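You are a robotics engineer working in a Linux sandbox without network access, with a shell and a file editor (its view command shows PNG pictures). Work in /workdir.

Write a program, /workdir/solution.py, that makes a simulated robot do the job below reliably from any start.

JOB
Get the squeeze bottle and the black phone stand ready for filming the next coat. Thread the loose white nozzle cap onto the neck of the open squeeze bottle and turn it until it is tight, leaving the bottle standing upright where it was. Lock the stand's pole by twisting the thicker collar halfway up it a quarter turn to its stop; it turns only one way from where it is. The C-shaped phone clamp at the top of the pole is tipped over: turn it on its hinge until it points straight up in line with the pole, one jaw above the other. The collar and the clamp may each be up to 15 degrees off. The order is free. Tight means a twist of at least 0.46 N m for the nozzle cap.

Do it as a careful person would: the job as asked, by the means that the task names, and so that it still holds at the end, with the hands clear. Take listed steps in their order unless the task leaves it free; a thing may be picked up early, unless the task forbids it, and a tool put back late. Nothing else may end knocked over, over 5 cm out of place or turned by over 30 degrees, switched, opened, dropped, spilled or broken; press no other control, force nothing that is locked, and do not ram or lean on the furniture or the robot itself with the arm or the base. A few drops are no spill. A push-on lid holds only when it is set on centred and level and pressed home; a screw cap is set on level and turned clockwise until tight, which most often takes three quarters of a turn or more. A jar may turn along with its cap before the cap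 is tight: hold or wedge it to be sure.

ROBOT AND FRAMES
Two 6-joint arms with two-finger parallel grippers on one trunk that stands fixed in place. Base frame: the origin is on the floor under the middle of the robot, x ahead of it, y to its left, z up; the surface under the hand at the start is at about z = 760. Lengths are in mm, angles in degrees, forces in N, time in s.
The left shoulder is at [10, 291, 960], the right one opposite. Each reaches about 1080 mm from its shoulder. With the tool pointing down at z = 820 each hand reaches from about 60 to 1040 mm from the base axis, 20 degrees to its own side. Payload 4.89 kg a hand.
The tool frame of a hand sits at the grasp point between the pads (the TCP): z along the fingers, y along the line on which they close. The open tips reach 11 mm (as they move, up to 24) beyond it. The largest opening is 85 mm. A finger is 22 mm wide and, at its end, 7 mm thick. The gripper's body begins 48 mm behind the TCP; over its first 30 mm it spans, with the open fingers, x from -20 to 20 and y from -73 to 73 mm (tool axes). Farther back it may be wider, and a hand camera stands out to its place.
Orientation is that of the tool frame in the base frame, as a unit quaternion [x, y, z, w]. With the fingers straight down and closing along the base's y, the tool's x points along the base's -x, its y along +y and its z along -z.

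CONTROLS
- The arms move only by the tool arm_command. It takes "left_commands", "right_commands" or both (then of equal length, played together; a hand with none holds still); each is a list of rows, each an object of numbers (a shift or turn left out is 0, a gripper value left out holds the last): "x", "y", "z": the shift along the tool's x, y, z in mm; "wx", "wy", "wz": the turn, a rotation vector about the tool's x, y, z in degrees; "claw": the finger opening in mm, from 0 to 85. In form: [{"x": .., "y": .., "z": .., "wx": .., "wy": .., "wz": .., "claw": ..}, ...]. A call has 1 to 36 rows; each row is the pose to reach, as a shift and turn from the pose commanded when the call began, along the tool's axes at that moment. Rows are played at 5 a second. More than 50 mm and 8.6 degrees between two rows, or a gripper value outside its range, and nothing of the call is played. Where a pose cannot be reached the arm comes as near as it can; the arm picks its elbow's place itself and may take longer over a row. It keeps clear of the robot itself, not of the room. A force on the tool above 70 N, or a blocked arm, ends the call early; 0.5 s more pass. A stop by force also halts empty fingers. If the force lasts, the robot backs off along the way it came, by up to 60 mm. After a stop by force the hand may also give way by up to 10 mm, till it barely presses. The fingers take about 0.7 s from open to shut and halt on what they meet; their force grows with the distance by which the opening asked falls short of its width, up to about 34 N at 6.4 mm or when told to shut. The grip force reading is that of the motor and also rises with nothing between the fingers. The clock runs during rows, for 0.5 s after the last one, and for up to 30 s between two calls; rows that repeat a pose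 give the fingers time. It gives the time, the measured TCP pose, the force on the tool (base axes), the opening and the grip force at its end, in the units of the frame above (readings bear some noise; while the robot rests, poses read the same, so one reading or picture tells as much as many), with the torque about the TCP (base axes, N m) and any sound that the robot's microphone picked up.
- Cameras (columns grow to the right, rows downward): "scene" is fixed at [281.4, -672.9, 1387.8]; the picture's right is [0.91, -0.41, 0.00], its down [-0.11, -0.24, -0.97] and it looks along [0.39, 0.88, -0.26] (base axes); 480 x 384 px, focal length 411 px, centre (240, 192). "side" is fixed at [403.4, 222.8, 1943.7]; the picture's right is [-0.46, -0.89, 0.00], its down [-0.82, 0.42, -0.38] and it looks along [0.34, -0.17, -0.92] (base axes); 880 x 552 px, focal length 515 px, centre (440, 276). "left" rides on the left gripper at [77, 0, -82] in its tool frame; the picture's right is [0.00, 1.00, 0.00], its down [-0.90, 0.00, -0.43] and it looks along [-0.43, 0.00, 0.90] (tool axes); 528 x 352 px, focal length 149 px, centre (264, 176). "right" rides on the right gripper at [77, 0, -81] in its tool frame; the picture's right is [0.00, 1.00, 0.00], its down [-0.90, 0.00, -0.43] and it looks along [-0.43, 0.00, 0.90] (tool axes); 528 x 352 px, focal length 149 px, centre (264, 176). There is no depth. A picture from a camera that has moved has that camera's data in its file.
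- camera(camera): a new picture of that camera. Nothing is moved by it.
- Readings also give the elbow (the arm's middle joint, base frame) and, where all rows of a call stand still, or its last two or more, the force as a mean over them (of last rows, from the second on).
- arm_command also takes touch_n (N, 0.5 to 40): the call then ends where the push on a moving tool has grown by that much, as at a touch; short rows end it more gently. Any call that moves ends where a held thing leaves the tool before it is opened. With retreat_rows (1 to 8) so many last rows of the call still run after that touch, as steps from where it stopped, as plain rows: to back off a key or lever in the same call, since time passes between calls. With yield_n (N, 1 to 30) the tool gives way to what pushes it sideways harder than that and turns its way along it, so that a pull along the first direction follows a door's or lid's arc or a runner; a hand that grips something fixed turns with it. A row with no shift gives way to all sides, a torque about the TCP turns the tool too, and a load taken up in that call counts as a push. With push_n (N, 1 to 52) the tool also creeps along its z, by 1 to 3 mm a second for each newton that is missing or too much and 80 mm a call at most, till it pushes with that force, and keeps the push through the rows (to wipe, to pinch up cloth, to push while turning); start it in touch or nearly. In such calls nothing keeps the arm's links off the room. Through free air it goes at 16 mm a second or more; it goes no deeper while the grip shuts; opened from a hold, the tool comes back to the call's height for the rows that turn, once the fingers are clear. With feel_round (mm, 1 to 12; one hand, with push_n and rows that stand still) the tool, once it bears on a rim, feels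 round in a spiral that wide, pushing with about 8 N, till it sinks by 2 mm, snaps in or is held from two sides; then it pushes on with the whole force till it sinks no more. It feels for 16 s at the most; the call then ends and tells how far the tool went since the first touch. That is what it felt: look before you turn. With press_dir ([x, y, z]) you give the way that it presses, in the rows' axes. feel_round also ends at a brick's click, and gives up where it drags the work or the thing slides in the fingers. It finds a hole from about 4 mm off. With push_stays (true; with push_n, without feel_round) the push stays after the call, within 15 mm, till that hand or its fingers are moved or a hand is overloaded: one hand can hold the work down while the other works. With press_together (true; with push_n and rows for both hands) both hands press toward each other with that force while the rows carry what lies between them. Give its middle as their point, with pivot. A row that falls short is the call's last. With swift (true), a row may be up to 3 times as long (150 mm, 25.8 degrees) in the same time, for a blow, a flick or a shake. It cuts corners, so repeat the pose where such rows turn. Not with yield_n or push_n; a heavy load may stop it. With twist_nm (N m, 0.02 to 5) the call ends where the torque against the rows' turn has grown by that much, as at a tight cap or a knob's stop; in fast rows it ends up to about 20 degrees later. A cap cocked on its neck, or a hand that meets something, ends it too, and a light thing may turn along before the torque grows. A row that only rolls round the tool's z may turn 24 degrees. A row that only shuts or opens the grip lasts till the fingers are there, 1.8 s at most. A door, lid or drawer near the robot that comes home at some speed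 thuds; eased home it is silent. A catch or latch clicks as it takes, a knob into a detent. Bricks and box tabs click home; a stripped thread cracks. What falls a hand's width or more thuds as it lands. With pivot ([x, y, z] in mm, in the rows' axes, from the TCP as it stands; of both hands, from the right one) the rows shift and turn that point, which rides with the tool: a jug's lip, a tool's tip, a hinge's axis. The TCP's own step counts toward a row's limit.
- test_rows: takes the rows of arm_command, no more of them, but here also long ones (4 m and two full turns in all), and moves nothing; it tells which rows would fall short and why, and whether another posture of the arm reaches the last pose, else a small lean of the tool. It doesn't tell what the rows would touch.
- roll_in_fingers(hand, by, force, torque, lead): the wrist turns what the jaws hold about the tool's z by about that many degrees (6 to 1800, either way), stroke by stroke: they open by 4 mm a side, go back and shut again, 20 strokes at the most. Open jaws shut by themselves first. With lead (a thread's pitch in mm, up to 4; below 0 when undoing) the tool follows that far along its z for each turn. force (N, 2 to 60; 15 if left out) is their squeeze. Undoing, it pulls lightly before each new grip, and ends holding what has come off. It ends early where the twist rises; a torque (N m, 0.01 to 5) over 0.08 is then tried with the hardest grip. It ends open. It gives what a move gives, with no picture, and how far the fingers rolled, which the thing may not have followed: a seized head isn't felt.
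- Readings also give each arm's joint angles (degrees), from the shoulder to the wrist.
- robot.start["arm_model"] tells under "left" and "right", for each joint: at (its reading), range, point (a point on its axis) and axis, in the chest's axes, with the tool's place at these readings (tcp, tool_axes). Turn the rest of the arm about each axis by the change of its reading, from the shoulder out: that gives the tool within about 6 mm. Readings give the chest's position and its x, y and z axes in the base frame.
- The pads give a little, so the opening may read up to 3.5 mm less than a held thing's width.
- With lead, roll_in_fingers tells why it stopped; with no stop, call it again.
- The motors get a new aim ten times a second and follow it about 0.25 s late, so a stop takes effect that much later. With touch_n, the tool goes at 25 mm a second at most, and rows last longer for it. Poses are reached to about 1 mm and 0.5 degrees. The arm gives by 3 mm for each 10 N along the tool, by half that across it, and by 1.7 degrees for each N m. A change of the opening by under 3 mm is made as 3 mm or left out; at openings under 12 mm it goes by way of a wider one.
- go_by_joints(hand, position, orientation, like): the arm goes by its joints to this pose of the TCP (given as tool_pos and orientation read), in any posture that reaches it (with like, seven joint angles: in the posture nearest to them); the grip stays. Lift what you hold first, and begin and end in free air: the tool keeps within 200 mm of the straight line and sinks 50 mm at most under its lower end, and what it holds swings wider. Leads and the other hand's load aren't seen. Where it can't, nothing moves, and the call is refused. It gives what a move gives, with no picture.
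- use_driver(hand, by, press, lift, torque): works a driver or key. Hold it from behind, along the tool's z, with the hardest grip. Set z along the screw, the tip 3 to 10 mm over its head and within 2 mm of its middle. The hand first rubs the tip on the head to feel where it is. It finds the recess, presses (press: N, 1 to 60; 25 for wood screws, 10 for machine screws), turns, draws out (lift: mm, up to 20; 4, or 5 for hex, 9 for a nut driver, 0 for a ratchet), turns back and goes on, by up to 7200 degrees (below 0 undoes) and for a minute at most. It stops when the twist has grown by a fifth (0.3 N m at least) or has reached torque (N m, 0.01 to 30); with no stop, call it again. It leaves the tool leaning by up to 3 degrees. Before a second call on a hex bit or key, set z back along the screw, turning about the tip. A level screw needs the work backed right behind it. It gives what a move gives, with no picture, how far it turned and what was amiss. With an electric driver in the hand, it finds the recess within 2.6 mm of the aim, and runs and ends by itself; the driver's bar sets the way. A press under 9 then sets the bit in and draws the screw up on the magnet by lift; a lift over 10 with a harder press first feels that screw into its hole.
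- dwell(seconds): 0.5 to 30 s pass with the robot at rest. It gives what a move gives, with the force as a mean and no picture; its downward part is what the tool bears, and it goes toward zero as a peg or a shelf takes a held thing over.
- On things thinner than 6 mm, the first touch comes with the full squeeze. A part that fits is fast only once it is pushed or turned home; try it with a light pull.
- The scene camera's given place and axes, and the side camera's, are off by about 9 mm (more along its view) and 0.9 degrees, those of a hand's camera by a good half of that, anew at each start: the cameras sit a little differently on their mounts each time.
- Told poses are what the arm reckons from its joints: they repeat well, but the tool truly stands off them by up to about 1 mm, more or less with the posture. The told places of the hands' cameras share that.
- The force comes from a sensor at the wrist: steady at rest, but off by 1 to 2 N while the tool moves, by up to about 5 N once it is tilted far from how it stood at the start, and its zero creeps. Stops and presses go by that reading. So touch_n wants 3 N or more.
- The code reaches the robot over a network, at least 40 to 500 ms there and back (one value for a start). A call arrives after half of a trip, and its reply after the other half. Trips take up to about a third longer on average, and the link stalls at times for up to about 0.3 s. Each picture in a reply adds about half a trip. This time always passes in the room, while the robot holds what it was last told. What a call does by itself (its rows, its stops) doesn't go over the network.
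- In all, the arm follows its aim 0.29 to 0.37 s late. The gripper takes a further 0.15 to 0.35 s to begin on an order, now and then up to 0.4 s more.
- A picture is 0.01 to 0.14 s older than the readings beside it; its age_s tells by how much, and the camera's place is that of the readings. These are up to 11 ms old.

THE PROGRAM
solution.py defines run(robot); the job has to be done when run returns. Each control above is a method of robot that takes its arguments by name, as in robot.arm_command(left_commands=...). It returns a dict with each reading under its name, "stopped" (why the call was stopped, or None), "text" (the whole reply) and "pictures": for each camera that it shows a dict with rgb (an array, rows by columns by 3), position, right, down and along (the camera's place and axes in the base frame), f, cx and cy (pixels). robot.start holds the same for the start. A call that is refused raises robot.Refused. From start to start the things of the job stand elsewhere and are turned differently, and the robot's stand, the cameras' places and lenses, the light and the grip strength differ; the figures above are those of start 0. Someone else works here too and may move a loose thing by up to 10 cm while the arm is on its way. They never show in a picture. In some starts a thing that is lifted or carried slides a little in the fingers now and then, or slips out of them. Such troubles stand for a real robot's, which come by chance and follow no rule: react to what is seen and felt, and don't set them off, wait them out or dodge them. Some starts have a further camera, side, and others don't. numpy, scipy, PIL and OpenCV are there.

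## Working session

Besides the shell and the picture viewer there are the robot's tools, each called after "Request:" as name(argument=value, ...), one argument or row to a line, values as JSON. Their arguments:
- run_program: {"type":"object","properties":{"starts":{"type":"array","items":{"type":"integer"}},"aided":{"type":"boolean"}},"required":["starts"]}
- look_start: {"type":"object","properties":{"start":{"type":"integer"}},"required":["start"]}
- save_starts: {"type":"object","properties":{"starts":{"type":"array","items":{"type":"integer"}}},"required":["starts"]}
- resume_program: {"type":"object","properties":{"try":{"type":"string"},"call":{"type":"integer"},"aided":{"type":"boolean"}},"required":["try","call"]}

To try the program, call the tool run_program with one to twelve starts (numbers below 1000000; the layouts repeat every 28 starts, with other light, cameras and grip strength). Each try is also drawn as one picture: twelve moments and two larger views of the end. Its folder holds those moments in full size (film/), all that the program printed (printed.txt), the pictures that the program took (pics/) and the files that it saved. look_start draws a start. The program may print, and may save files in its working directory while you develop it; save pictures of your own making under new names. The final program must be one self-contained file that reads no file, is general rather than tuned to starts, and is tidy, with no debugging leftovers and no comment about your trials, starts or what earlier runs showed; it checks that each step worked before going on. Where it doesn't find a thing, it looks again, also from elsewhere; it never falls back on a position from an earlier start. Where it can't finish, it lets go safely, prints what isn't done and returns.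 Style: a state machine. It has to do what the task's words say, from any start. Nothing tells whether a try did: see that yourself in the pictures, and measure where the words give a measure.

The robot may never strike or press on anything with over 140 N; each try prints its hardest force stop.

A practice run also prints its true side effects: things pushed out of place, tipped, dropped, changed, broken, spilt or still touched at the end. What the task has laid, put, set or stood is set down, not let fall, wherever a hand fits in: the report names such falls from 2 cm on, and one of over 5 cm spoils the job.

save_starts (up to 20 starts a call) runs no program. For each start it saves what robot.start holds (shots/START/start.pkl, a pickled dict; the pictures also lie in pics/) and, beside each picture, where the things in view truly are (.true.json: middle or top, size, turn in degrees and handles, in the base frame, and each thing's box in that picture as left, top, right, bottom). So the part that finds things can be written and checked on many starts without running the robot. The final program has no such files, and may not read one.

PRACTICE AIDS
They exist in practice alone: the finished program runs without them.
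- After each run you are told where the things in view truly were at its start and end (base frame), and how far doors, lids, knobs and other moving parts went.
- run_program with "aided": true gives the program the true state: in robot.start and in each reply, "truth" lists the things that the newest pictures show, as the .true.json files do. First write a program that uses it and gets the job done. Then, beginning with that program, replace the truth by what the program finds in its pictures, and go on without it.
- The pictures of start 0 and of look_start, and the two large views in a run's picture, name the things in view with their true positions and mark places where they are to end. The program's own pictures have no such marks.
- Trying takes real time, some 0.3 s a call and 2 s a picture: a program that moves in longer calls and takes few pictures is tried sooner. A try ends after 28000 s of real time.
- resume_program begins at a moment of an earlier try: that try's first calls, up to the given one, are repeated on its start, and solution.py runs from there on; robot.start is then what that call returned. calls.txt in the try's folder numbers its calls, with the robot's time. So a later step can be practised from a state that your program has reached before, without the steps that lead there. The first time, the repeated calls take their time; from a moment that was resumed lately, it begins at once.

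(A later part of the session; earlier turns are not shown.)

```bash
cd /workdir; cat > summ.py <<'E'
import json,glob,pickle,numpy as np
for s in range(40):
    th={}
    for f in glob.glob(f'shots/{s}/pics/*.true.json'):
        for t in json.load(open(f))['things']: th[t['name']]=t
    d=pickle.load(open(f'shots/{s}/start.pkl','rb'))
    print(s,list(d['pictures']),d['left_tool_pos'],d['right_tool_pos'],d['chest position'], d['pictures']['scene']['position'], d['pictures'].get('side',{}).get('position'))
    for n,t in sorted(th.items()):
        print('    ',n,{k:v for k,v in t.items() if k not in('name','box','moves')})
E
python3 summ.py
```

```text
0 ['scene', 'right', 'left', 'side'] [351.5, 164.2, 1340.3] [361.3, -141.5, 1340.0] [-0.0, 0.0, 960.0] [ 281.4 -672.9 1387.8] [ 403.4  222.8 1943.7]
     phone holder {'centre': [880.0, 64.0, 1189.0], 'handles': [[903.0, 63.0, 1193.0]], 'axis': [0.0, 1.0, 0.0], 'pivot': [859.0, 53.0, 1186.0], 'now': 80.0, 'shut_open': [0.0, 80.0]}
     squeeze bottle {'centre': [606.0, 199.0, 842.0], 'size': [61.0, 61.0, 162.0], 'yaw': -114.0, 'tilt': 0, 'foot_top_z': [761.0, 923.0]}
     stand twist clutch {'centre': [862.0, 53.0, 971.0], 'handles': [[862.0, 53.0, 971.0]], 'axis': [-0.01, 0.0, 1.0], 'pivot': [862.0, 53.0, 971.0], 'now': 90.0, 'shut_open': [0.0, 90.0]}
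1 ['scene', 'right', 'left', 'side'] [355.3, 155.6, 1340.5] [369.3, -119.4, 1340.3] [0.1, -0.1, 959.9] [ 156.6 -645.5 1372.9] [ 611.5   82.4 1999.9]
     phone holder {'centre': [880.0, 64.0, 1189.0], 'handles': [[903.0, 63.0, 1193.0]], 'axis': [0.0, 1.0, 0.0], 'pivot': [859.0, 53.0, 1186.0], 'now': 80.0, 'shut_open': [0.0, 80.0]}
     squeeze bottle {'centre': [581.0, 129.0, 842.0], 'size': [61.0, 61.0, 162.0], 'yaw': -158.0, 'tilt': 0, 'foot_top_z': [761.0, 923.0]}
     stand twist clutch {'centre': [862.0, 53.0, 971.0], 'handles': [[862.0, 53.0, 971.0]], 'axis': [-0.01, 0.0, 1.0], 'pivot': [862.0, 53.0, 971.0], 'now': 90.0, 'shut_open': [0.0, 90.0]}
2 ['scene', 'right', 'left', 'side'] [328.3, 206.4, 1378.6] [371.8, -110.2, 1340.7] [0.1, 0.2, 960.0] [ 202.5 -624.  1449.9] [ 551.4   70.9 1999. ]
     phone holder {'centre': [880.0, 64.0, 1189.0], 'handles': [[903.0, 63.0, 1193.0]], 'axis': [0.0, 1.0, 0.0], 'pivot': [859.0, 53.0, 1186.0], 'now': 80.0, 'shut_open': [0.0, 80.0]}
     squeeze bottle {'centre': [595.0, 129.0, 842.0], 'size': [61.0, 61.0, 162.0], 'yaw': -55.0, 'tilt': 0, 'foot_top_z': [761.0, 923.0]}
     stand twist clutch {'centre': [862.0, 53.0, 971.0], 'handles': [[862.0, 53.0, 971.0]], 'axis': [-0.01, 0.0, 1.0], 'pivot': [862.0, 53.0, 971.0], 'now': 90.0, 'shut_open': [0.0, 90.0]}
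3 ['scene', 'right', 'left', 'side'] [361.5, 141.9, 1340.5] [354.5, -157.2, 1340.6] [0.0, -0.1, 960.1] [  -8.2  885.9 1648.8] [ 709.8  -12.  2011.1]
     phone holder {'centre': [930.0, 64.0, 1189.0], 'handles': [[953.0, 63.0, 1193.0]], 'axis': [0.0, 1.0, 0.0], 'pivot': [909.0, 53.0, 1186.0], 'now': 80.0, 'shut_open': [0.0, 80.0]}
     squeeze bottle {'centre': [685.0, 137.0, 842.0], 'size': [61.0, 61.0, 162.0], 'yaw': -69.0, 'tilt': 0, 'foot_top_z': [761.0, 923.0]}
     stand twist clutch {'centre': [912.0, 53.0, 971.0], 'handles': [[912.0, 53.0, 971.0]], 'axis': [-0.01, 0.0, 1.0], 'pivot': [912.0, 53.0, 971.0], 'now': 90.0, 'shut_open': [0.0, 90.0]}
4 ['scene', 'right', 'left', 'side'] [340.2, 186.9, 1387.0] [365.5, -130.2, 1340.2] [0.0, 0.1, 959.9] [ 341.6 -745.9 1314.7] [ 787.7  194.6 1965.1]
     phone holder {'centre': [880.0, 64.0, 1189.0], 'handles': [[903.0, 63.0, 1193.0]], 'axis': [0.0, 1.0, 0.0], 'pivot': [859.0, 53.0, 1186.0], 'now': 80.0, 'shut_open': [0.0, 80.0]}
     squeeze bottle {'centre': [654.0, 154.0, 842.0], 'size': [61.0, 61.0, 162.0], 'yaw': 88.0, 'tilt': 0, 'foot_top_z': [761.0, 923.0]}
     stand twist clutch {'centre': [862.0, 53.0, 971.0], 'handles': [[862.0, 53.0, 971.0]], 'axis': [-0.01, 0.0, 1.0], 'pivot': [862.0, 53.0, 971.0], 'now': 90.0, 'shut_open': [0.0, 90.0]}
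5 ['scene', 'right', 'left', 'side'] [334.5, 196.1, 1340.6] [370.2, -114.8, 1372.5] [-0.0, -0.1, 960.2] [   2.6 1021.7 1575.3] [ 401.4  221.8 1964.6]
     phone holder {'centre': [880.0, 64.0, 1189.0], 'handles': [[903.0, 63.0, 1193.0]], 'axis': [0.0, 1.0, 0.0], 'pivot': [859.0, 53.0, 1186.0], 'now': 80.0, 'shut_open': [0.0, 80.0]}
     squeeze bottle {'centre': [573.0, 254.0, 842.0], 'size': [61.0, 61.0, 162.0], 'yaw': -173.0, 'tilt': 0, 'foot_top_z': [761.0, 923.0]}
     stand twist clutch {'centre': [862.0, 53.0, 971.0], 'handles': [[862.0, 53.0, 971.0]], 'axis': [-0.01, 0.0, 1.0], 'pivot': [862.0, 53.0, 971.0], 'now': 90.0, 'shut_open': [0.0, 90.0]}
6 ['scene', 'right', 'left', 'side'] [337.3, 191.8, 1340.6] [363.3, -136.2, 1380.8] [0.0, 0.1, 960.1] [ 194.8 -663.3 1371.3] [ 666.3  -75.7 1992. ]
     phone holder {'centre': [880.0, 64.0, 1189.0], 'handles': [[903.0, 63.0, 1193.0]], 'axis': [0.0, 1.0, 0.0], 'pivot': [859.0, 53.0, 1186.0], 'now': 80.0, 'shut_open': [0.0, 80.0]}
     squeeze bottle {'centre': [693.0, 119.0, 842.0], 'size': [61.0, 61.0, 162.0], 'yaw': -49.0, 'tilt': 0, 'foot_top_z': [761.0, 923.0]}
     stand twist clutch {'centre': [862.0, 53.0, 971.0], 'handles': [[862.0, 53.0, 971.0]], 'axis': [-0.01, 0.0, 1.0], 'pivot': [862.0, 53.0, 971.0], 'now': 90.0, 'shut_open': [0.0, 90.0]}
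7 ['scene', 'right', 'left', 'side'] [367.1, 125.8, 1383.3] [354.0, -158.6, 1340.7] [0.1, -0.0, 959.9] [ 454.6  777.8 1310.9] [ 653.9  262.3 1942.4]
     phone holder {'centre': [880.0, -36.0, 1189.0], 'handles': [[903.0, -37.0, 1193.0]], 'axis': [0.0, 1.0, 0.0], 'pivot': [859.0, -47.0, 1186.0], 'now': 80.0, 'shut_open': [0.0, 80.0]}
     squeeze bottle {'centre': [658.0, 72.0, 842.0], 'size': [61.0, 61.0, 162.0], 'yaw': -95.0, 'tilt': 0, 'foot_top_z': [761.0, 923.0]}
     stand twist clutch {'centre': [862.0, -47.0, 971.0], 'handles': [[862.0, -47.0, 971.0]], 'axis': [-0.01, 0.0, 1.0], 'pivot': [862.0, -47.0, 971.0], 'now': 90.0, 'shut_open': [0.0, 90.0]}
8 ['scene', 'right', 'left', 'side'] [341.7, 183.8, 1340.6] [363.0, -137.4, 1340.5] [-0.0, -0.1, 960.0] [ 198.6 -670.1 1280.9] [ 395.3  207.9 1955.9]
     phone holder {'centre': [880.0, 64.0, 1189.0], 'handles': [[903.0, 63.0, 1193.0]], 'axis': [0.0, 1.0, 0.0], 'pivot': [859.0, 53.0, 1186.0], 'now': 80.0, 'shut_open': [0.0, 80.0]}
     squeeze bottle {'centre': [578.0, 192.0, 842.0], 'size': [61.0, 61.0, 162.0], 'yaw': 144.0, 'tilt': 0, 'foot_top_z': [761.0, 923.0]}
     stand twist clutch {'centre': [862.0, 53.0, 971.0], 'handles': [[862.0, 53.0, 971.0]], 'axis': [-0.01, 0.0, 1.0], 'pivot': [862.0, 53.0, 971.0], 'now': 90.0, 'shut_open': [0.0, 90.0]}
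9 ['scene', 'right', 'left', 'side'] [345.2, 176.2, 1388.5] [362.7, -137.8, 1362.0] [0.1, 0.0, 959.9] [ 343.5  804.6 1296.4] [ 489.8   40.6 1985.6]
     phone holder {'centre': [880.0, 64.0, 1189.0], 'handles': [[903.0, 63.0, 1193.0]], 'axis': [0.0, 1.0, 0.0], 'pivot': [859.0, 53.0, 1186.0], 'now': 80.0, 'shut_open': [0.0, 80.0]}
     squeeze bottle {'centre': [620.0, 155.0, 842.0], 'size': [61.0, 61.0, 162.0], 'yaw': -38.0, 'tilt': 0, 'foot_top_z': [761.0, 923.0]}
     stand twist clutch {'centre': [862.0, 53.0, 971.0], 'handles': [[862.0, 53.0, 971.0]], 'axis': [-0.01, 0.0, 1.0], 'pivot': [862.0, 53.0, 971.0], 'now': 90.0, 'shut_open': [0.0, 90.0]}
10 ['scene', 'right', 'left', 'side'] [343.3, 180.6, 1340.6] [367.4, -123.5, 1341.0] [0.1, 0.1, 960.0] [ 501.   841.6 1312.2] [ 669.8  -54.4 1992.2]
     phone holder {'centre': [880.0, 64.0, 1189.0], 'handles': [[903.0, 63.0, 1193.0]], 'axis': [0.0, 1.0, 0.0], 'pivot': [859.0, 53.0, 1186.0], 'now': 80.0, 'shut_open': [0.0, 80.0]}
     squeeze bottle {'centre': [593.0, 96.0, 842.0], 'size': [61.0, 61.0, 162.0], 'yaw': 119.0, 'tilt': 0, 'foot_top_z': [761.0, 923.0]}
     stand twist clutch {'centre': [862.0, 53.0, 971.0], 'handles': [[862.0, 53.0, 971.0]], 'axis': [-0.01, 0.0, 1.0], 'pivot': [862.0, 53.0, 971.0], 'now': 90.0, 'shut_open': [0.0, 90.0]}
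11 ['scene', 'right', 'left', 'side'] [346.8, 173.9, 1340.8] [374.7, -100.4, 1340.7] [0.1, 0.1, 960.1] [ 183.1 -640.4 1365.6] [ 771.6   78.7 1981.6]
     phone holder {'centre': [880.0, 64.0, 1189.0], 'handles': [[903.0, 63.0, 1193.0]], 'axis': [0.0, 1.0, 0.0], 'pivot': [859.0, 53.0, 1186.0], 'now': 80.0, 'shut_open': [0.0, 80.0]}
     squeeze bottle {'centre': [606.0, 110.0, 842.0], 'size': [61.0, 61.0, 162.0], 'yaw': 43.0, 'tilt': 0, 'foot_top_z': [761.0, 923.0]}
     stand twist clutch {'centre': [862.0, 53.0, 971.0], 'handles': [[862.0, 53.0, 971.0]], 'axis': [-0.01, 0.0, 1.0], 'pivot': [862.0, 53.0, 971.0], 'now': 90.0, 'shut_open': [0.0, 90.0]}
12 ['scene', 'right', 'left', 'side'] [332.9, 199.7, 1340.6] [366.2, -129.8, 1340.2] [-0.0, 0.0, 960.1] [ 345.6 -734.9 1355.2] [ 884.8   -8.  1956. ]
     phone holder {'centre': [880.0, 64.0, 1189.0], 'handles': [[903.0, 63.0, 1193.0]], 'axis': [0.0, 1.0, 0.0], 'pivot': [859.0, 53.0, 1186.0], 'now': 80.0, 'shut_open': [0.0, 80.0]}
     squeeze bottle {'centre': [728.0, 130.0, 842.0], 'size': [61.0, 61.0, 162.0], 'yaw': 143.0, 'tilt': 0, 'foot_top_z': [761.0, 923.0]}
     stand twist clutch {'centre': [862.0, 53.0, 971.0], 'handles': [[862.0, 53.0, 971.0]], 'axis': [-0.01, 0.0, 1.0], 'pivot': [862.0, 53.0, 971.0], 'now': 90.0, 'shut_open': [0.0, 90.0]}
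13 ['scene', 'right', 'left', 'side'] [349.8, 167.8, 1341.2] [376.3, -96.0, 1340.1] [0.2, -0.1, 960.1] [ 531.5  825.8 1442.9] [ 539.4  293.2 1952.3]
     phone holder {'centre': [880.0, 64.0, 1189.0], 'handles': [[903.0, 63.0, 1193.0]], 'axis': [0.0, 1.0, 0.0], 'pivot': [859.0, 53.0, 1186.0], 'now': 80.0, 'shut_open': [0.0, 80.0]}
     squeeze bottle {'centre': [649.0, 152.0, 842.0], 'size': [61.0, 61.0, 162.0], 'yaw': -114.0, 'tilt': 0, 'foot_top_z': [761.0, 923.0]}
     stand twist clutch {'centre': [862.0, 53.0, 971.0], 'handles': [[862.0, 53.0, 971.0]], 'axis': [-0.01, 0.0, 1.0], 'pivot': [862.0, 53.0, 971.0], 'now': 90.0, 'shut_open': [0.0, 90.0]}
14 ['scene', 'right', 'left', 'side'] [340.5, 186.7, 1340.6] [380.4, -77.0, 1340.1] [-0.1, -0.0, 959.9] [ 146.5 1212.7 1343.5] [ 377.5  305.1 1949.9]
     phone holder {'centre': [880.0, 64.0, 1189.0], 'handles': [[903.0, 63.0, 1193.0]], 'axis': [0.0, 1.0, 0.0], 'pivot': [859.0, 53.0, 1186.0], 'now': 80.0, 'shut_open': [0.0, 80.0]}
     squeeze bottle {'centre': [585.0, 304.0, 842.0], 'size': [61.0, 61.0, 162.0], 'yaw': 114.0, 'tilt': 0, 'foot_top_z': [761.0, 923.0]}
     stand twist clutch {'centre': [862.0, 53.0, 971.0], 'handles': [[862.0, 53.0, 971.0]], 'axis': [-0.01, 0.0, 1.0], 'pivot': [862.0, 53.0, 971.0], 'now': 90.0, 'shut_open': [0.0, 90.0]}
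15 ['scene', 'right', 'left', 'side'] [354.6, 157.4, 1340.6] [366.3, -127.9, 1340.4] [0.2, 0.2, 960.0] [ 159.6 -588.9 1340. ] [ 706.4  291.7 1964. ]
     phone holder {'centre': [880.0, 64.0, 1189.0], 'handles': [[903.0, 63.0, 1193.0]], 'axis': [0.0, 1.0, 0.0], 'pivot': [859.0, 53.0, 1186.0], 'now': 80.0, 'shut_open': [0.0, 80.0]}
     squeeze bottle {'centre': [594.0, 247.0, 842.0], 'size': [61.0, 61.0, 162.0], 'yaw': -26.0, 'tilt': 0, 'foot_top_z': [761.0, 923.0]}
     stand twist clutch {'centre': [862.0, 53.0, 971.0], 'handles': [[862.0, 53.0, 971.0]], 'axis': [-0.01, 0.0, 1.0], 'pivot': [862.0, 53.0, 971.0], 'now': 90.0, 'shut_open': [0.0, 90.0]}
16 ['scene', 'right', 'left', 'side'] [333.2, 199.1, 1340.4] [371.1, -113.4, 1384.1] [-0.1, -0.0, 959.9] [ 321.5 -657.1 1492.2] [ 737.3  289.7 1960. ]
     phone holder {'centre': [880.0, 14.0, 1189.0], 'handles': [[903.0, 13.0, 1193.0]], 'axis': [0.0, 1.0, 0.0], 'pivot': [859.0, 3.0, 1186.0], 'now': 80.0, 'shut_open': [0.0, 80.0]}
     squeeze bottle {'centre': [612.0, 193.0, 842.0], 'size': [61.0, 61.0, 162.0], 'yaw': -166.0, 'tilt': 0, 'foot_top_z': [761.0, 923.0]}
     stand twist clutch {'centre': [862.0, 3.0, 971.0], 'handles': [[862.0, 3.0, 971.0]], 'axis': [-0.01, 0.0, 1.0], 'pivot': [862.0, 3.0, 971.0], 'now': 90.0, 'shut_open': [0.0, 90.0]}
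17 ['scene', 'right', 'left', 'side'] [336.2, 194.4, 1340.3] [358.9, -146.7, 1364.8] [0.1, 0.1, 960.0] [ 297.  -707.3 1338. ] [ 713.3   67.3 1993.4]
     phone holder {'centre': [880.0, 64.0, 1189.0], 'handles': [[903.0, 63.0, 1193.0]], 'axis': [0.0, 1.0, 0.0], 'pivot': [859.0, 53.0, 1186.0], 'now': 80.0, 'shut_open': [0.0, 80.0]}
     squeeze bottle {'centre': [586.0, 205.0, 842.0], 'size': [61.0, 61.0, 162.0], 'yaw': -4.0, 'tilt': 0, 'foot_top_z': [761.0, 923.0]}
     stand twist clutch {'centre': [862.0, 53.0, 971.0], 'handles': [[862.0, 53.0, 971.0]], 'axis': [-0.01, 0.0, 1.0], 'pivot': [862.0, 53.0, 971.0], 'now': 90.0, 'shut_open': [0.0, 90.0]}
18 ['scene', 'right', 'left', 'side'] [351.1, 165.4, 1340.5] [356.3, -152.8, 1341.3] [0.0, -0.2, 960.0] [-141.3 -839.2 1435.8] [ 8.8110e+02 -1.5000e+00  1.9798e+03]
     phone holder {'centre': [930.0, 14.0, 1189.0], 'handles': [[953.0, 13.0, 1193.0]], 'axis': [0.0, 1.0, 0.0], 'pivot': [909.0, 3.0, 1186.0], 'now': 80.0, 'shut_open': [0.0, 80.0]}
     squeeze bottle {'centre': [752.0, 64.0, 842.0], 'size': [61.0, 61.0, 162.0], 'yaw': -140.0, 'tilt': 0, 'foot_top_z': [761.0, 923.0]}
     stand twist clutch {'centre': [912.0, 3.0, 971.0], 'handles': [[912.0, 3.0, 971.0]], 'axis': [-0.01, 0.0, 1.0], 'pivot': [912.0, 3.0, 971.0], 'now': 90.0, 'shut_open': [0.0, 90.0]}
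19 ['scene', 'right', 'left', 'side'] [355.3, 156.9, 1361.1] [376.9, -92.6, 1371.3] [0.0, -0.1, 959.9] [ 362.5  761.5 1471. ] [ 475.5  187.2 1964.6]
     phone holder {'centre': [880.0, 64.0, 1189.0], 'handles': [[903.0, 63.0, 1193.0]], 'axis': [0.0, 1.0, 0.0], 'pivot': [859.0, 53.0, 1186.0], 'now': 80.0, 'shut_open': [0.0, 80.0]}
     squeeze bottle {'centre': [610.0, 131.0, 842.0], 'size': [61.0, 61.0, 162.0], 'yaw': 103.0, 'tilt': 0, 'foot_top_z': [761.0, 923.0]}
     stand twist clutch {'centre': [862.0, 53.0, 971.0], 'handles': [[862.0, 53.0, 971.0]], 'axis': [-0.01, 0.0, 1.0], 'pivot': [862.0, 53.0, 971.0], 'now': 90.0, 'shut_open': [0.0, 90.0]}
20 ['scene', 'right', 'left', 'side'] [360.0, 144.1, 1341.0] [365.8, -128.6, 1340.9] [-0.0, 0.1, 960.0] [ 433.3  768.  1465.3] [ 634.3  267.5 1955. ]
     phone holder {'centre': [880.0, 64.0, 1189.0], 'handles': [[903.0, 63.0, 1193.0]], 'axis': [0.0, 1.0, 0.0], 'pivot': [859.0, 53.0, 1186.0], 'now': 80.0, 'shut_open': [0.0, 80.0]}
     squeeze bottle {'centre': [663.0, 128.0, 842.0], 'size': [61.0, 61.0, 162.0], 'yaw': -116.0, 'tilt': 0, 'foot_top_z': [761.0, 923.0]}
     stand twist clutch {'centre': [862.0, 53.0, 971.0], 'handles': [[862.0, 53.0, 971.0]], 'axis': [-0.01, 0.0, 1.0], 'pivot': [862.0, 53.0, 971.0], 'now': 90.0, 'shut_open': [0.0, 90.0]}
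21 ['scene', 'right', 'left', 'side'] [340.9, 185.8, 1381.7] [341.4, -184.5, 1366.2] [0.2, -0.1, 960.2] [ 383.2 -786.2 1376.4] [ 616.2  272.8 1974.1]
     phone holder {'centre': [930.0, 14.0, 1189.0], 'handles': [[953.0, 13.0, 1193.0]], 'axis': [0.0, 1.0, 0.0], 'pivot': [909.0, 3.0, 1186.0], 'now': 80.0, 'shut_open': [0.0, 80.0]}
     squeeze bottle {'centre': [692.0, 76.0, 842.0], 'size': [61.0, 61.0, 162.0], 'yaw': 18.0, 'tilt': 0, 'foot_top_z': [761.0, 923.0]}
     stand twist clutch {'centre': [912.0, 3.0, 971.0], 'handles': [[912.0, 3.0, 971.0]], 'axis': [-0.01, 0.0, 1.0], 'pivot': [912.0, 3.0, 971.0], 'now': 90.0, 'shut_open': [0.0, 90.0]}
22 ['scene', 'right', 'left', 'side'] [354.6, 158.3, 1340.6] [371.3, -111.2, 1341.1] [-0.0, -0.1, 959.9] [ 102.2 1055.6 1406.8] [ 688.7  306.1 1943. ]
     phone holder {'centre': [880.0, 64.0, 1189.0], 'handles': [[903.0, 63.0, 1193.0]], 'axis': [0.0, 1.0, 0.0], 'pivot': [859.0, 53.0, 1186.0], 'now': 80.0, 'shut_open': [0.0, 80.0]}
     squeeze bottle {'centre': [658.0, 124.0, 842.0], 'size': [61.0, 61.0, 162.0], 'yaw': -71.0, 'tilt': 0, 'foot_top_z': [761.0, 923.0]}
     stand twist clutch {'centre': [862.0, 53.0, 971.0], 'handles': [[862.0, 53.0, 971.0]], 'axis': [-0.01, 0.0, 1.0], 'pivot': [862.0, 53.0, 971.0], 'now': 90.0, 'shut_open': [0.0, 90.0]}
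23 ['scene', 'right', 'left', 'side'] [364.8, 132.3, 1384.1] [358.9, -147.8, 1387.9] [0.2, -0.1, 959.9] [ 358.3  751.6 1354.5] [ 704.4  -42.8 1987.4]
     phone holder {'centre': [880.0, 14.0, 1189.0], 'handles': [[903.0, 13.0, 1193.0]], 'axis': [0.0, 1.0, 0.0], 'pivot': [859.0, 3.0, 1186.0], 'now': 80.0, 'shut_open': [0.0, 80.0]}
     squeeze bottle {'centre': [715.0, 91.0, 842.0], 'size': [61.0, 61.0, 162.0], 'yaw': -89.0, 'tilt': 0, 'foot_top_z': [761.0, 923.0]}
     stand twist clutch {'centre': [862.0, 3.0, 971.0], 'handles': [[862.0, 3.0, 971.0]], 'axis': [-0.01, 0.0, 1.0], 'pivot': [862.0, 3.0, 971.0], 'now': 90.0, 'shut_open': [0.0, 90.0]}
24 ['scene', 'right', 'left', 'side'] [380.5, 282.4, 1340.3] [363.7, -135.6, 1389.5] [0.0, -0.1, 960.1] [ 378.2  866.1 1318. ] [ 623.3  153.2 2004.9]
     phone holder {'centre': [880.0, 114.0, 1189.0], 'handles': [[903.0, 113.0, 1193.0]], 'axis': [0.0, 1.0, 0.0], 'pivot': [859.0, 103.0, 1186.0], 'now': 80.0, 'shut_open': [0.0, 80.0]}
     squeeze bottle {'centre': [622.0, 203.0, 842.0], 'size': [61.0, 61.0, 162.0], 'yaw': -154.0, 'tilt': 0, 'foot_top_z': [761.0, 923.0]}
     stand twist clutch {'centre': [862.0, 103.0, 971.0], 'handles': [[862.0, 103.0, 971.0]], 'axis': [-0.01, 0.0, 1.0], 'pivot': [862.0, 103.0, 971.0], 'now': 90.0, 'shut_open': [0.0, 90.0]}
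25 ['scene', 'right', 'left', 'side'] [355.8, 153.4, 1341.4] [362.6, -138.4, 1340.7] [-0.1, 0.0, 960.1] [ 328.   810.9 1357.5] [ 586.4  358.9 1935.7]
     phone holder {'centre': [880.0, 64.0, 1189.0], 'handles': [[903.0, 63.0, 1193.0]], 'axis': [0.0, 1.0, 0.0], 'pivot': [859.0, 53.0, 1186.0], 'now': 80.0, 'shut_open': [0.0, 80.0]}
     squeeze bottle {'centre': [613.0, 230.0, 842.0], 'size': [61.0, 61.0, 162.0], 'yaw': -8.0, 'tilt': 0, 'foot_top_z': [761.0, 923.0]}
     stand twist clutch {'centre': [862.0, 53.0, 971.0], 'handles': [[862.0, 53.0, 971.0]], 'axis': [-0.01, 0.0, 1.0], 'pivot': [862.0, 53.0, 971.0], 'now': 90.0, 'shut_open': [0.0, 90.0]}
26 ['scene', 'right', 'left', 'side'] [341.8, 183.9, 1365.6] [374.5, -101.9, 1389.6] [-0.1, -0.1, 960.0] [1017.3 -599.2 1500.2] [ 790.2  167.2 1971.8]
     phone holder {'centre': [880.0, 64.0, 1189.0], 'handles': [[903.0, 63.0, 1193.0]], 'axis': [0.0, 1.0, 0.0], 'pivot': [859.0, 53.0, 1186.0], 'now': 80.0, 'shut_open': [0.0, 80.0]}
     squeeze bottle {'centre': [691.0, 172.0, 842.0], 'size': [61.0, 61.0, 162.0], 'yaw': -107.0, 'tilt': 0, 'foot_top_z': [761.0, 923.0]}
     stand twist clutch {'centre': [862.0, 53.0, 971.0], 'handles': [[862.0, 53.0, 971.0]], 'axis': [-0.01, 0.0, 1.0], 'pivot': [862.0, 53.0, 971.0], 'now': 90.0, 'shut_open': [0.0, 90.0]}
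27 ['scene', 'right', 'left', 'side'] [332.6, 199.8, 1340.8] [371.1, -112.7, 1340.6] [-0.2, 0.1, 959.9] [ 566.2 -688.7 1474.7] [ 461.2  378.4 1944.4]
     phone holder {'centre': [880.0, 14.0, 1189.0], 'handles': [[903.0, 13.0, 1193.0]], 'axis': [0.0, 1.0, 0.0], 'pivot': [859.0, 3.0, 1186.0], 'now': 80.0, 'shut_open': [0.0, 80.0]}
     squeeze bottle {'centre': [611.0, 275.0, 842.0], 'size': [61.0, 61.0, 162.0], 'yaw': -99.0, 'tilt': 0, 'foot_top_z': [761.0, 923.0]}
     stand twist clutch {'centre': [862.0, 3.0, 971.0], 'handles': [[862.0, 3.0, 971.0]], 'axis': [-0.01, 0.0, 1.0], 'pivot': [862.0, 3.0, 971.0], 'now': 90.0, 'shut_open': [0.0, 90.0]}
28 ['scene', 'right', 'left', 'side'] [328.6, 206.2, 1370.9] [372.1, -106.1, 1340.3] [-0.0, 0.0, 960.1] [ 294.8  821.  1341.8] [ 685.8   64.7 1998.3]
     phone holder {'centre': [880.0, 64.0, 1189.0], 'handles': [[903.0, 63.0, 1193.0]], 'axis': [0.0, 1.0, 0.0], 'pivot': [859.0, 53.0, 1186.0], 'now': 80.0, 'shut_open': [0.0, 80.0]}
     squeeze bottle {'centre': [606.0, 199.0, 842.0], 'size': [61.0, 61.0, 162.0], 'yaw': -114.0, 'tilt': 0, 'foot_top_z': [761.0, 923.0]}
     stand twist clutch {'centre': [862.0, 53.0, 971.0], 'handles': [[862.0, 53.0, 971.0]], 'axis': [-0.01, 0.0, 1.0], 'pivot': [862.0, 53.0, 971.0], 'now': 90.0, 'shut_open': [0.0, 90.0]}
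29 ['scene', 'right', 'left', 'side'] [337.5, 191.5, 1396.1] [371.8, -111.9, 1374.9] [0.1, 0.0, 959.9] [ 298.1 1122.2 1536.6] [ 661.8  271.3 1967. ]
     phone holder {'centre': [880.0, 64.0, 1189.0], 'handles': [[903.0, 63.0, 1193.0]], 'axis': [0.0, 1.0, 0.0], 'pivot': [859.0, 53.0, 1186.0], 'now': 80.0, 'shut_open': [0.0, 80.0]}
     squeeze bottle {'centre': [581.0, 129.0, 842.0], 'size': [61.0, 61.0, 162.0], 'yaw': -158.0, 'tilt': 0, 'foot_top_z': [761.0, 923.0]}
     stand twist clutch {'centre': [862.0, 53.0, 971.0], 'handles': [[862.0, 53.0, 971.0]], 'axis': [-0.01, 0.0, 1.0], 'pivot': [862.0, 53.0, 971.0], 'now': 90.0, 'shut_open': [0.0, 90.0]}
30 ['scene', 'right', 'left', 'side'] [343.7, 180.0, 1385.3] [369.0, -121.3, 1388.9] [0.1, -0.1, 960.2] [ 494.1  822.6 1388.9] [ 389.1  162.2 1952.6]
     phone holder {'centre': [880.0, 64.0, 1189.0], 'handles': [[903.0, 63.0, 1193.0]], 'axis': [0.0, 1.0, 0.0], 'pivot': [859.0, 53.0, 1186.0], 'now': 80.0, 'shut_open': [0.0, 80.0]}
     squeeze bottle {'centre': [595.0, 129.0, 842.0], 'size': [61.0, 61.0, 162.0], 'yaw': -55.0, 'tilt': 0, 'foot_top_z': [761.0, 923.0]}
     stand twist clutch {'centre': [862.0, 53.0, 971.0], 'handles': [[862.0, 53.0, 971.0]], 'axis': [-0.01, 0.0, 1.0], 'pivot': [862.0, 53.0, 971.0], 'now': 90.0, 'shut_open': [0.0, 90.0]}
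31 ['scene', 'right', 'left', 'side'] [333.9, 197.9, 1341.2] [371.5, -113.6, 1340.7] [-0.0, 0.1, 960.2] [ 314.3 1100.5 1638.9] [ 685.3  349.8 1959.9]
     phone holder {'centre': [930.0, 64.0, 1189.0], 'handles': [[953.0, 63.0, 1193.0]], 'axis': [0.0, 1.0, 0.0], 'pivot': [909.0, 53.0, 1186.0], 'now': 80.0, 'shut_open': [0.0, 80.0]}
     squeeze bottle {'centre': [685.0, 137.0, 842.0], 'size': [61.0, 61.0, 162.0], 'yaw': -69.0, 'tilt': 0, 'foot_top_z': [761.0, 923.0]}
     stand twist clutch {'centre': [912.0, 53.0, 971.0], 'handles': [[912.0, 53.0, 971.0]], 'axis': [-0.01, 0.0, 1.0], 'pivot': [912.0, 53.0, 971.0], 'now': 90.0, 'shut_open': [0.0, 90.0]}
32 ['scene', 'right', 'left', 'side'] [355.3, 156.4, 1341.5] [373.0, -107.4, 1381.5] [0.1, -0.0, 960.1] [ 262.4 -686.9 1332.9] [ 718.6  276.4 1953. ]
     phone holder {'centre': [880.0, 64.0, 1189.0], 'handles': [[903.0, 63.0, 1193.0]], 'axis': [0.0, 1.0, 0.0], 'pivot': [859.0, 53.0, 1186.0], 'now': 80.0, 'shut_open': [0.0, 80.0]}
     squeeze bottle {'centre': [654.0, 154.0, 842.0], 'size': [61.0, 61.0, 162.0], 'yaw': 88.0, 'tilt': 0, 'foot_top_z': [761.0, 923.0]}
     stand twist clutch {'centre': [862.0, 53.0, 971.0], 'handles': [[862.0, 53.0, 971.0]], 'axis': [-0.01, 0.0, 1.0], 'pivot': [862.0, 53.0, 971.0], 'now': 90.0, 'shut_open': [0.0, 90.0]}
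33 ['scene', 'right', 'left', 'side'] [338.2, 190.3, 1340.7] [372.4, -108.8, 1340.2] [0.0, 0.0, 960.1] [ 199.6 1137.8 1548.2] [ 426.4  315.4 1950.4]
     phone holder {'centre': [880.0, 64.0, 1189.0], 'handles': [[903.0, 63.0, 1193.0]], 'axis': [0.0, 1.0, 0.0], 'pivot': [859.0, 53.0, 1186.0], 'now': 80.0, 'shut_open': [0.0, 80.0]}
     squeeze bottle {'centre': [573.0, 254.0, 842.0], 'size': [61.0, 61.0, 162.0], 'yaw': -173.0, 'tilt': 0, 'foot_top_z': [761.0, 923.0]}
     stand twist clutch {'centre': [862.0, 53.0, 971.0], 'handles': [[862.0, 53.0, 971.0]], 'axis': [-0.01, 0.0, 1.0], 'pivot': [862.0, 53.0, 971.0], 'now': 90.0, 'shut_open': [0.0, 90.0]}
34 ['scene', 'right', 'left', 'side'] [362.4, 139.4, 1363.5] [353.9, -157.7, 1340.1] [0.1, -0.0, 959.9] [ 405.5  754.1 1448.7] [ 886.2   51.  1954.7]
     phone holder {'centre': [880.0, 64.0, 1189.0], 'handles': [[903.0, 63.0, 1193.0]], 'axis': [0.0, 1.0, 0.0], 'pivot': [859.0, 53.0, 1186.0], 'now': 80.0, 'shut_open': [0.0, 80.0]}
     squeeze bottle {'centre': [693.0, 119.0, 842.0], 'size': [61.0, 61.0, 162.0], 'yaw': -49.0, 'tilt': 0, 'foot_top_z': [761.0, 923.0]}
     stand twist clutch {'centre': [862.0, 53.0, 971.0], 'handles': [[862.0, 53.0, 971.0]], 'axis': [-0.01, 0.0, 1.0], 'pivot': [862.0, 53.0, 971.0], 'now': 90.0, 'shut_open': [0.0, 90.0]}
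35 ['scene', 'right', 'left', 'side'] [368.1, 123.1, 1374.0] [341.0, -185.2, 1340.5] [0.0, 0.1, 960.0] [ 264.4 -708.4 1493.9] [ 581.8   65.9 1990.2]
     phone holder {'centre': [880.0, -36.0, 1189.0], 'handles': [[903.0, -37.0, 1193.0]], 'axis': [0.0, 1.0, 0.0], 'pivot': [859.0, -47.0, 1186.0], 'now': 80.0, 'shut_open': [0.0, 80.0]}
     squeeze bottle {'centre': [658.0, 72.0, 842.0], 'size': [61.0, 61.0, 162.0], 'yaw': -95.0, 'tilt': 0, 'foot_top_z': [761.0, 923.0]}
     stand twist clutch {'centre': [862.0, -47.0, 971.0], 'handles': [[862.0, -47.0, 971.0]], 'axis': [-0.01, 0.0, 1.0], 'pivot': [862.0, -47.0, 971.0], 'now': 90.0, 'shut_open': [0.0, 90.0]}
36 ['scene', 'right', 'left', 'side'] [321.9, 216.7, 1340.7] [376.2, -95.9, 1378.7] [-0.2, 0.1, 960.0] [ 307.4 -694.3 1343.8] [ 699.3   30.1 1998.3]
     phone holder {'centre': [880.0, 64.0, 1189.0], 'handles': [[903.0, 63.0, 1193.0]], 'axis': [0.0, 1.0, 0.0], 'pivot': [859.0, 53.0, 1186.0], 'now': 80.0, 'shut_open': [0.0, 80.0]}
     squeeze bottle {'centre': [578.0, 192.0, 842.0], 'size': [61.0, 61.0, 162.0], 'yaw': 144.0, 'tilt': 0, 'foot_top_z': [761.0, 923.0]}
     stand twist clutch {'centre': [862.0, 53.0, 971.0], 'handles': [[862.0, 53.0, 971.0]], 'axis': [-0.01, 0.0, 1.0], 'pivot': [862.0, 53.0, 971.0], 'now': 90.0, 'shut_open': [0.0, 90.0]}
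37 ['scene', 'right', 'left', 'side'] [351.2, 163.8, 1340.9] [373.2, -105.6, 1340.4] [-0.1, -0.0, 959.9] [ 185.8 -617.4 1399.6] [ 415.1  205.  1950.1]
     phone holder {'centre': [880.0, 64.0, 1189.0], 'handles': [[903.0, 63.0, 1193.0]], 'axis': [0.0, 1.0, 0.0], 'pivot': [859.0, 53.0, 1186.0], 'now': 80.0, 'shut_open': [0.0, 80.0]}
     squeeze bottle {'centre': [620.0, 155.0, 842.0], 'size': [61.0, 61.0, 162.0], 'yaw': -38.0, 'tilt': 0, 'foot_top_z': [761.0, 923.0]}
     stand twist clutch {'centre': [862.0, 53.0, 971.0], 'handles': [[862.0, 53.0, 971.0]], 'axis': [-0.01, 0.0, 1.0], 'pivot': [862.0, 53.0, 971.0], 'now': 90.0, 'shut_open': [0.0, 90.0]}
38 ['scene', 'right', 'left', 'side'] [329.0, 205.8, 1394.3] [356.6, -153.3, 1341.0] [0.0, 0.1, 959.9] [ 482.1  819.3 1430.6] [ 311.5  174.1 1939.3]
     phone holder {'centre': [880.0, 64.0, 1189.0], 'handles': [[903.0, 63.0, 1193.0]], 'axis': [0.0, 1.0, 0.0], 'pivot': [859.0, 53.0, 1186.0], 'now': 80.0, 'shut_open': [0.0, 80.0]}
     squeeze bottle {'centre': [593.0, 96.0, 842.0], 'size': [61.0, 61.0, 162.0], 'yaw': 119.0, 'tilt': 0, 'foot_top_z': [761.0, 923.0]}
     stand twist clutch {'centre': [862.0, 53.0, 971.0], 'handles': [[862.0, 53.0, 971.0]], 'axis': [-0.01, 0.0, 1.0], 'pivot': [862.0, 53.0, 971.0], 'now': 90.0, 'shut_open': [0.0, 90.0]}
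39 ['scene', 'right', 'left', 'side'] [330.4, 203.5, 1376.5] [369.6, -117.4, 1340.1] [0.1, 0.0, 960.1] [ 305.8  813.1 1284.8] [ 517.2  -60.  1988.8]
     phone holder {'centre': [880.0, 64.0, 1189.0], 'handles': [[903.0, 63.0, 1193.0]], 'axis': [0.0, 1.0, 0.0], 'pivot': [859.0, 53.0, 1186.0], 'now': 80.0, 'shut_open': [0.0, 80.0]}
     squeeze bottle {'centre': [606.0, 110.0, 842.0], 'size': [61.0, 61.0, 162.0], 'yaw': 43.0, 'tilt': 0, 'foot_top_z': [761.0, 923.0]}
     stand twist clutch {'centre': [862.0, 53.0, 971.0], 'handles': [[862.0, 53.0, 971.0]], 'axis': [-0.01, 0.0, 1.0], 'pivot': [862.0, 53.0, 971.0], 'now': 90.0, 'shut_open': [0.0, 90.0]}
```

```bash
cd /workdir; mkdir -p v; cat > mont.py <<'E'
import sys,cv2,numpy as np
def mont(files,cols,out,scale=1.0,labels=None):
    ims=[cv2.imread(f) if isinstance(f,str) else f for f in files]
    if scale!=1: ims=[cv2.resize(i,None,fx=scale,fy=scale,interpolation=cv2.INTER_AREA if scale<1 else cv2.INTER_CUBIC) for i in ims]
    h=max(i.shape[0] for i in ims);w=max(i.shape[1] for i in ims)
    rows=(len(ims)+cols-1)//cols
    M=np.zeros((rows*h,cols*w,3),np.uint8)
    for k,i in enumerate(ims):
        i=i.copy()
        if labels: cv2.putText(i,str(labels[k]),(4,16),0,0.55,(0,255,255),2)
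        M[k//cols*h:k//cols*h+i.shape[0],k%cols*w:k%cols*w+i.shape[1]]=i
    cv2.imwrite(out,M)
E
python3 -c "
from mont import *
mont([f'shots/{s}/pics/000_scene.png' for s in range(12)],4,'v/a.png',1,list(range(12)))
mont([f'shots/{s}/pics/000_side.png' for s in range(1,10)],3,'v/b.png',0.75,list(range(1,10)))
"
```

```text
(no output)
```

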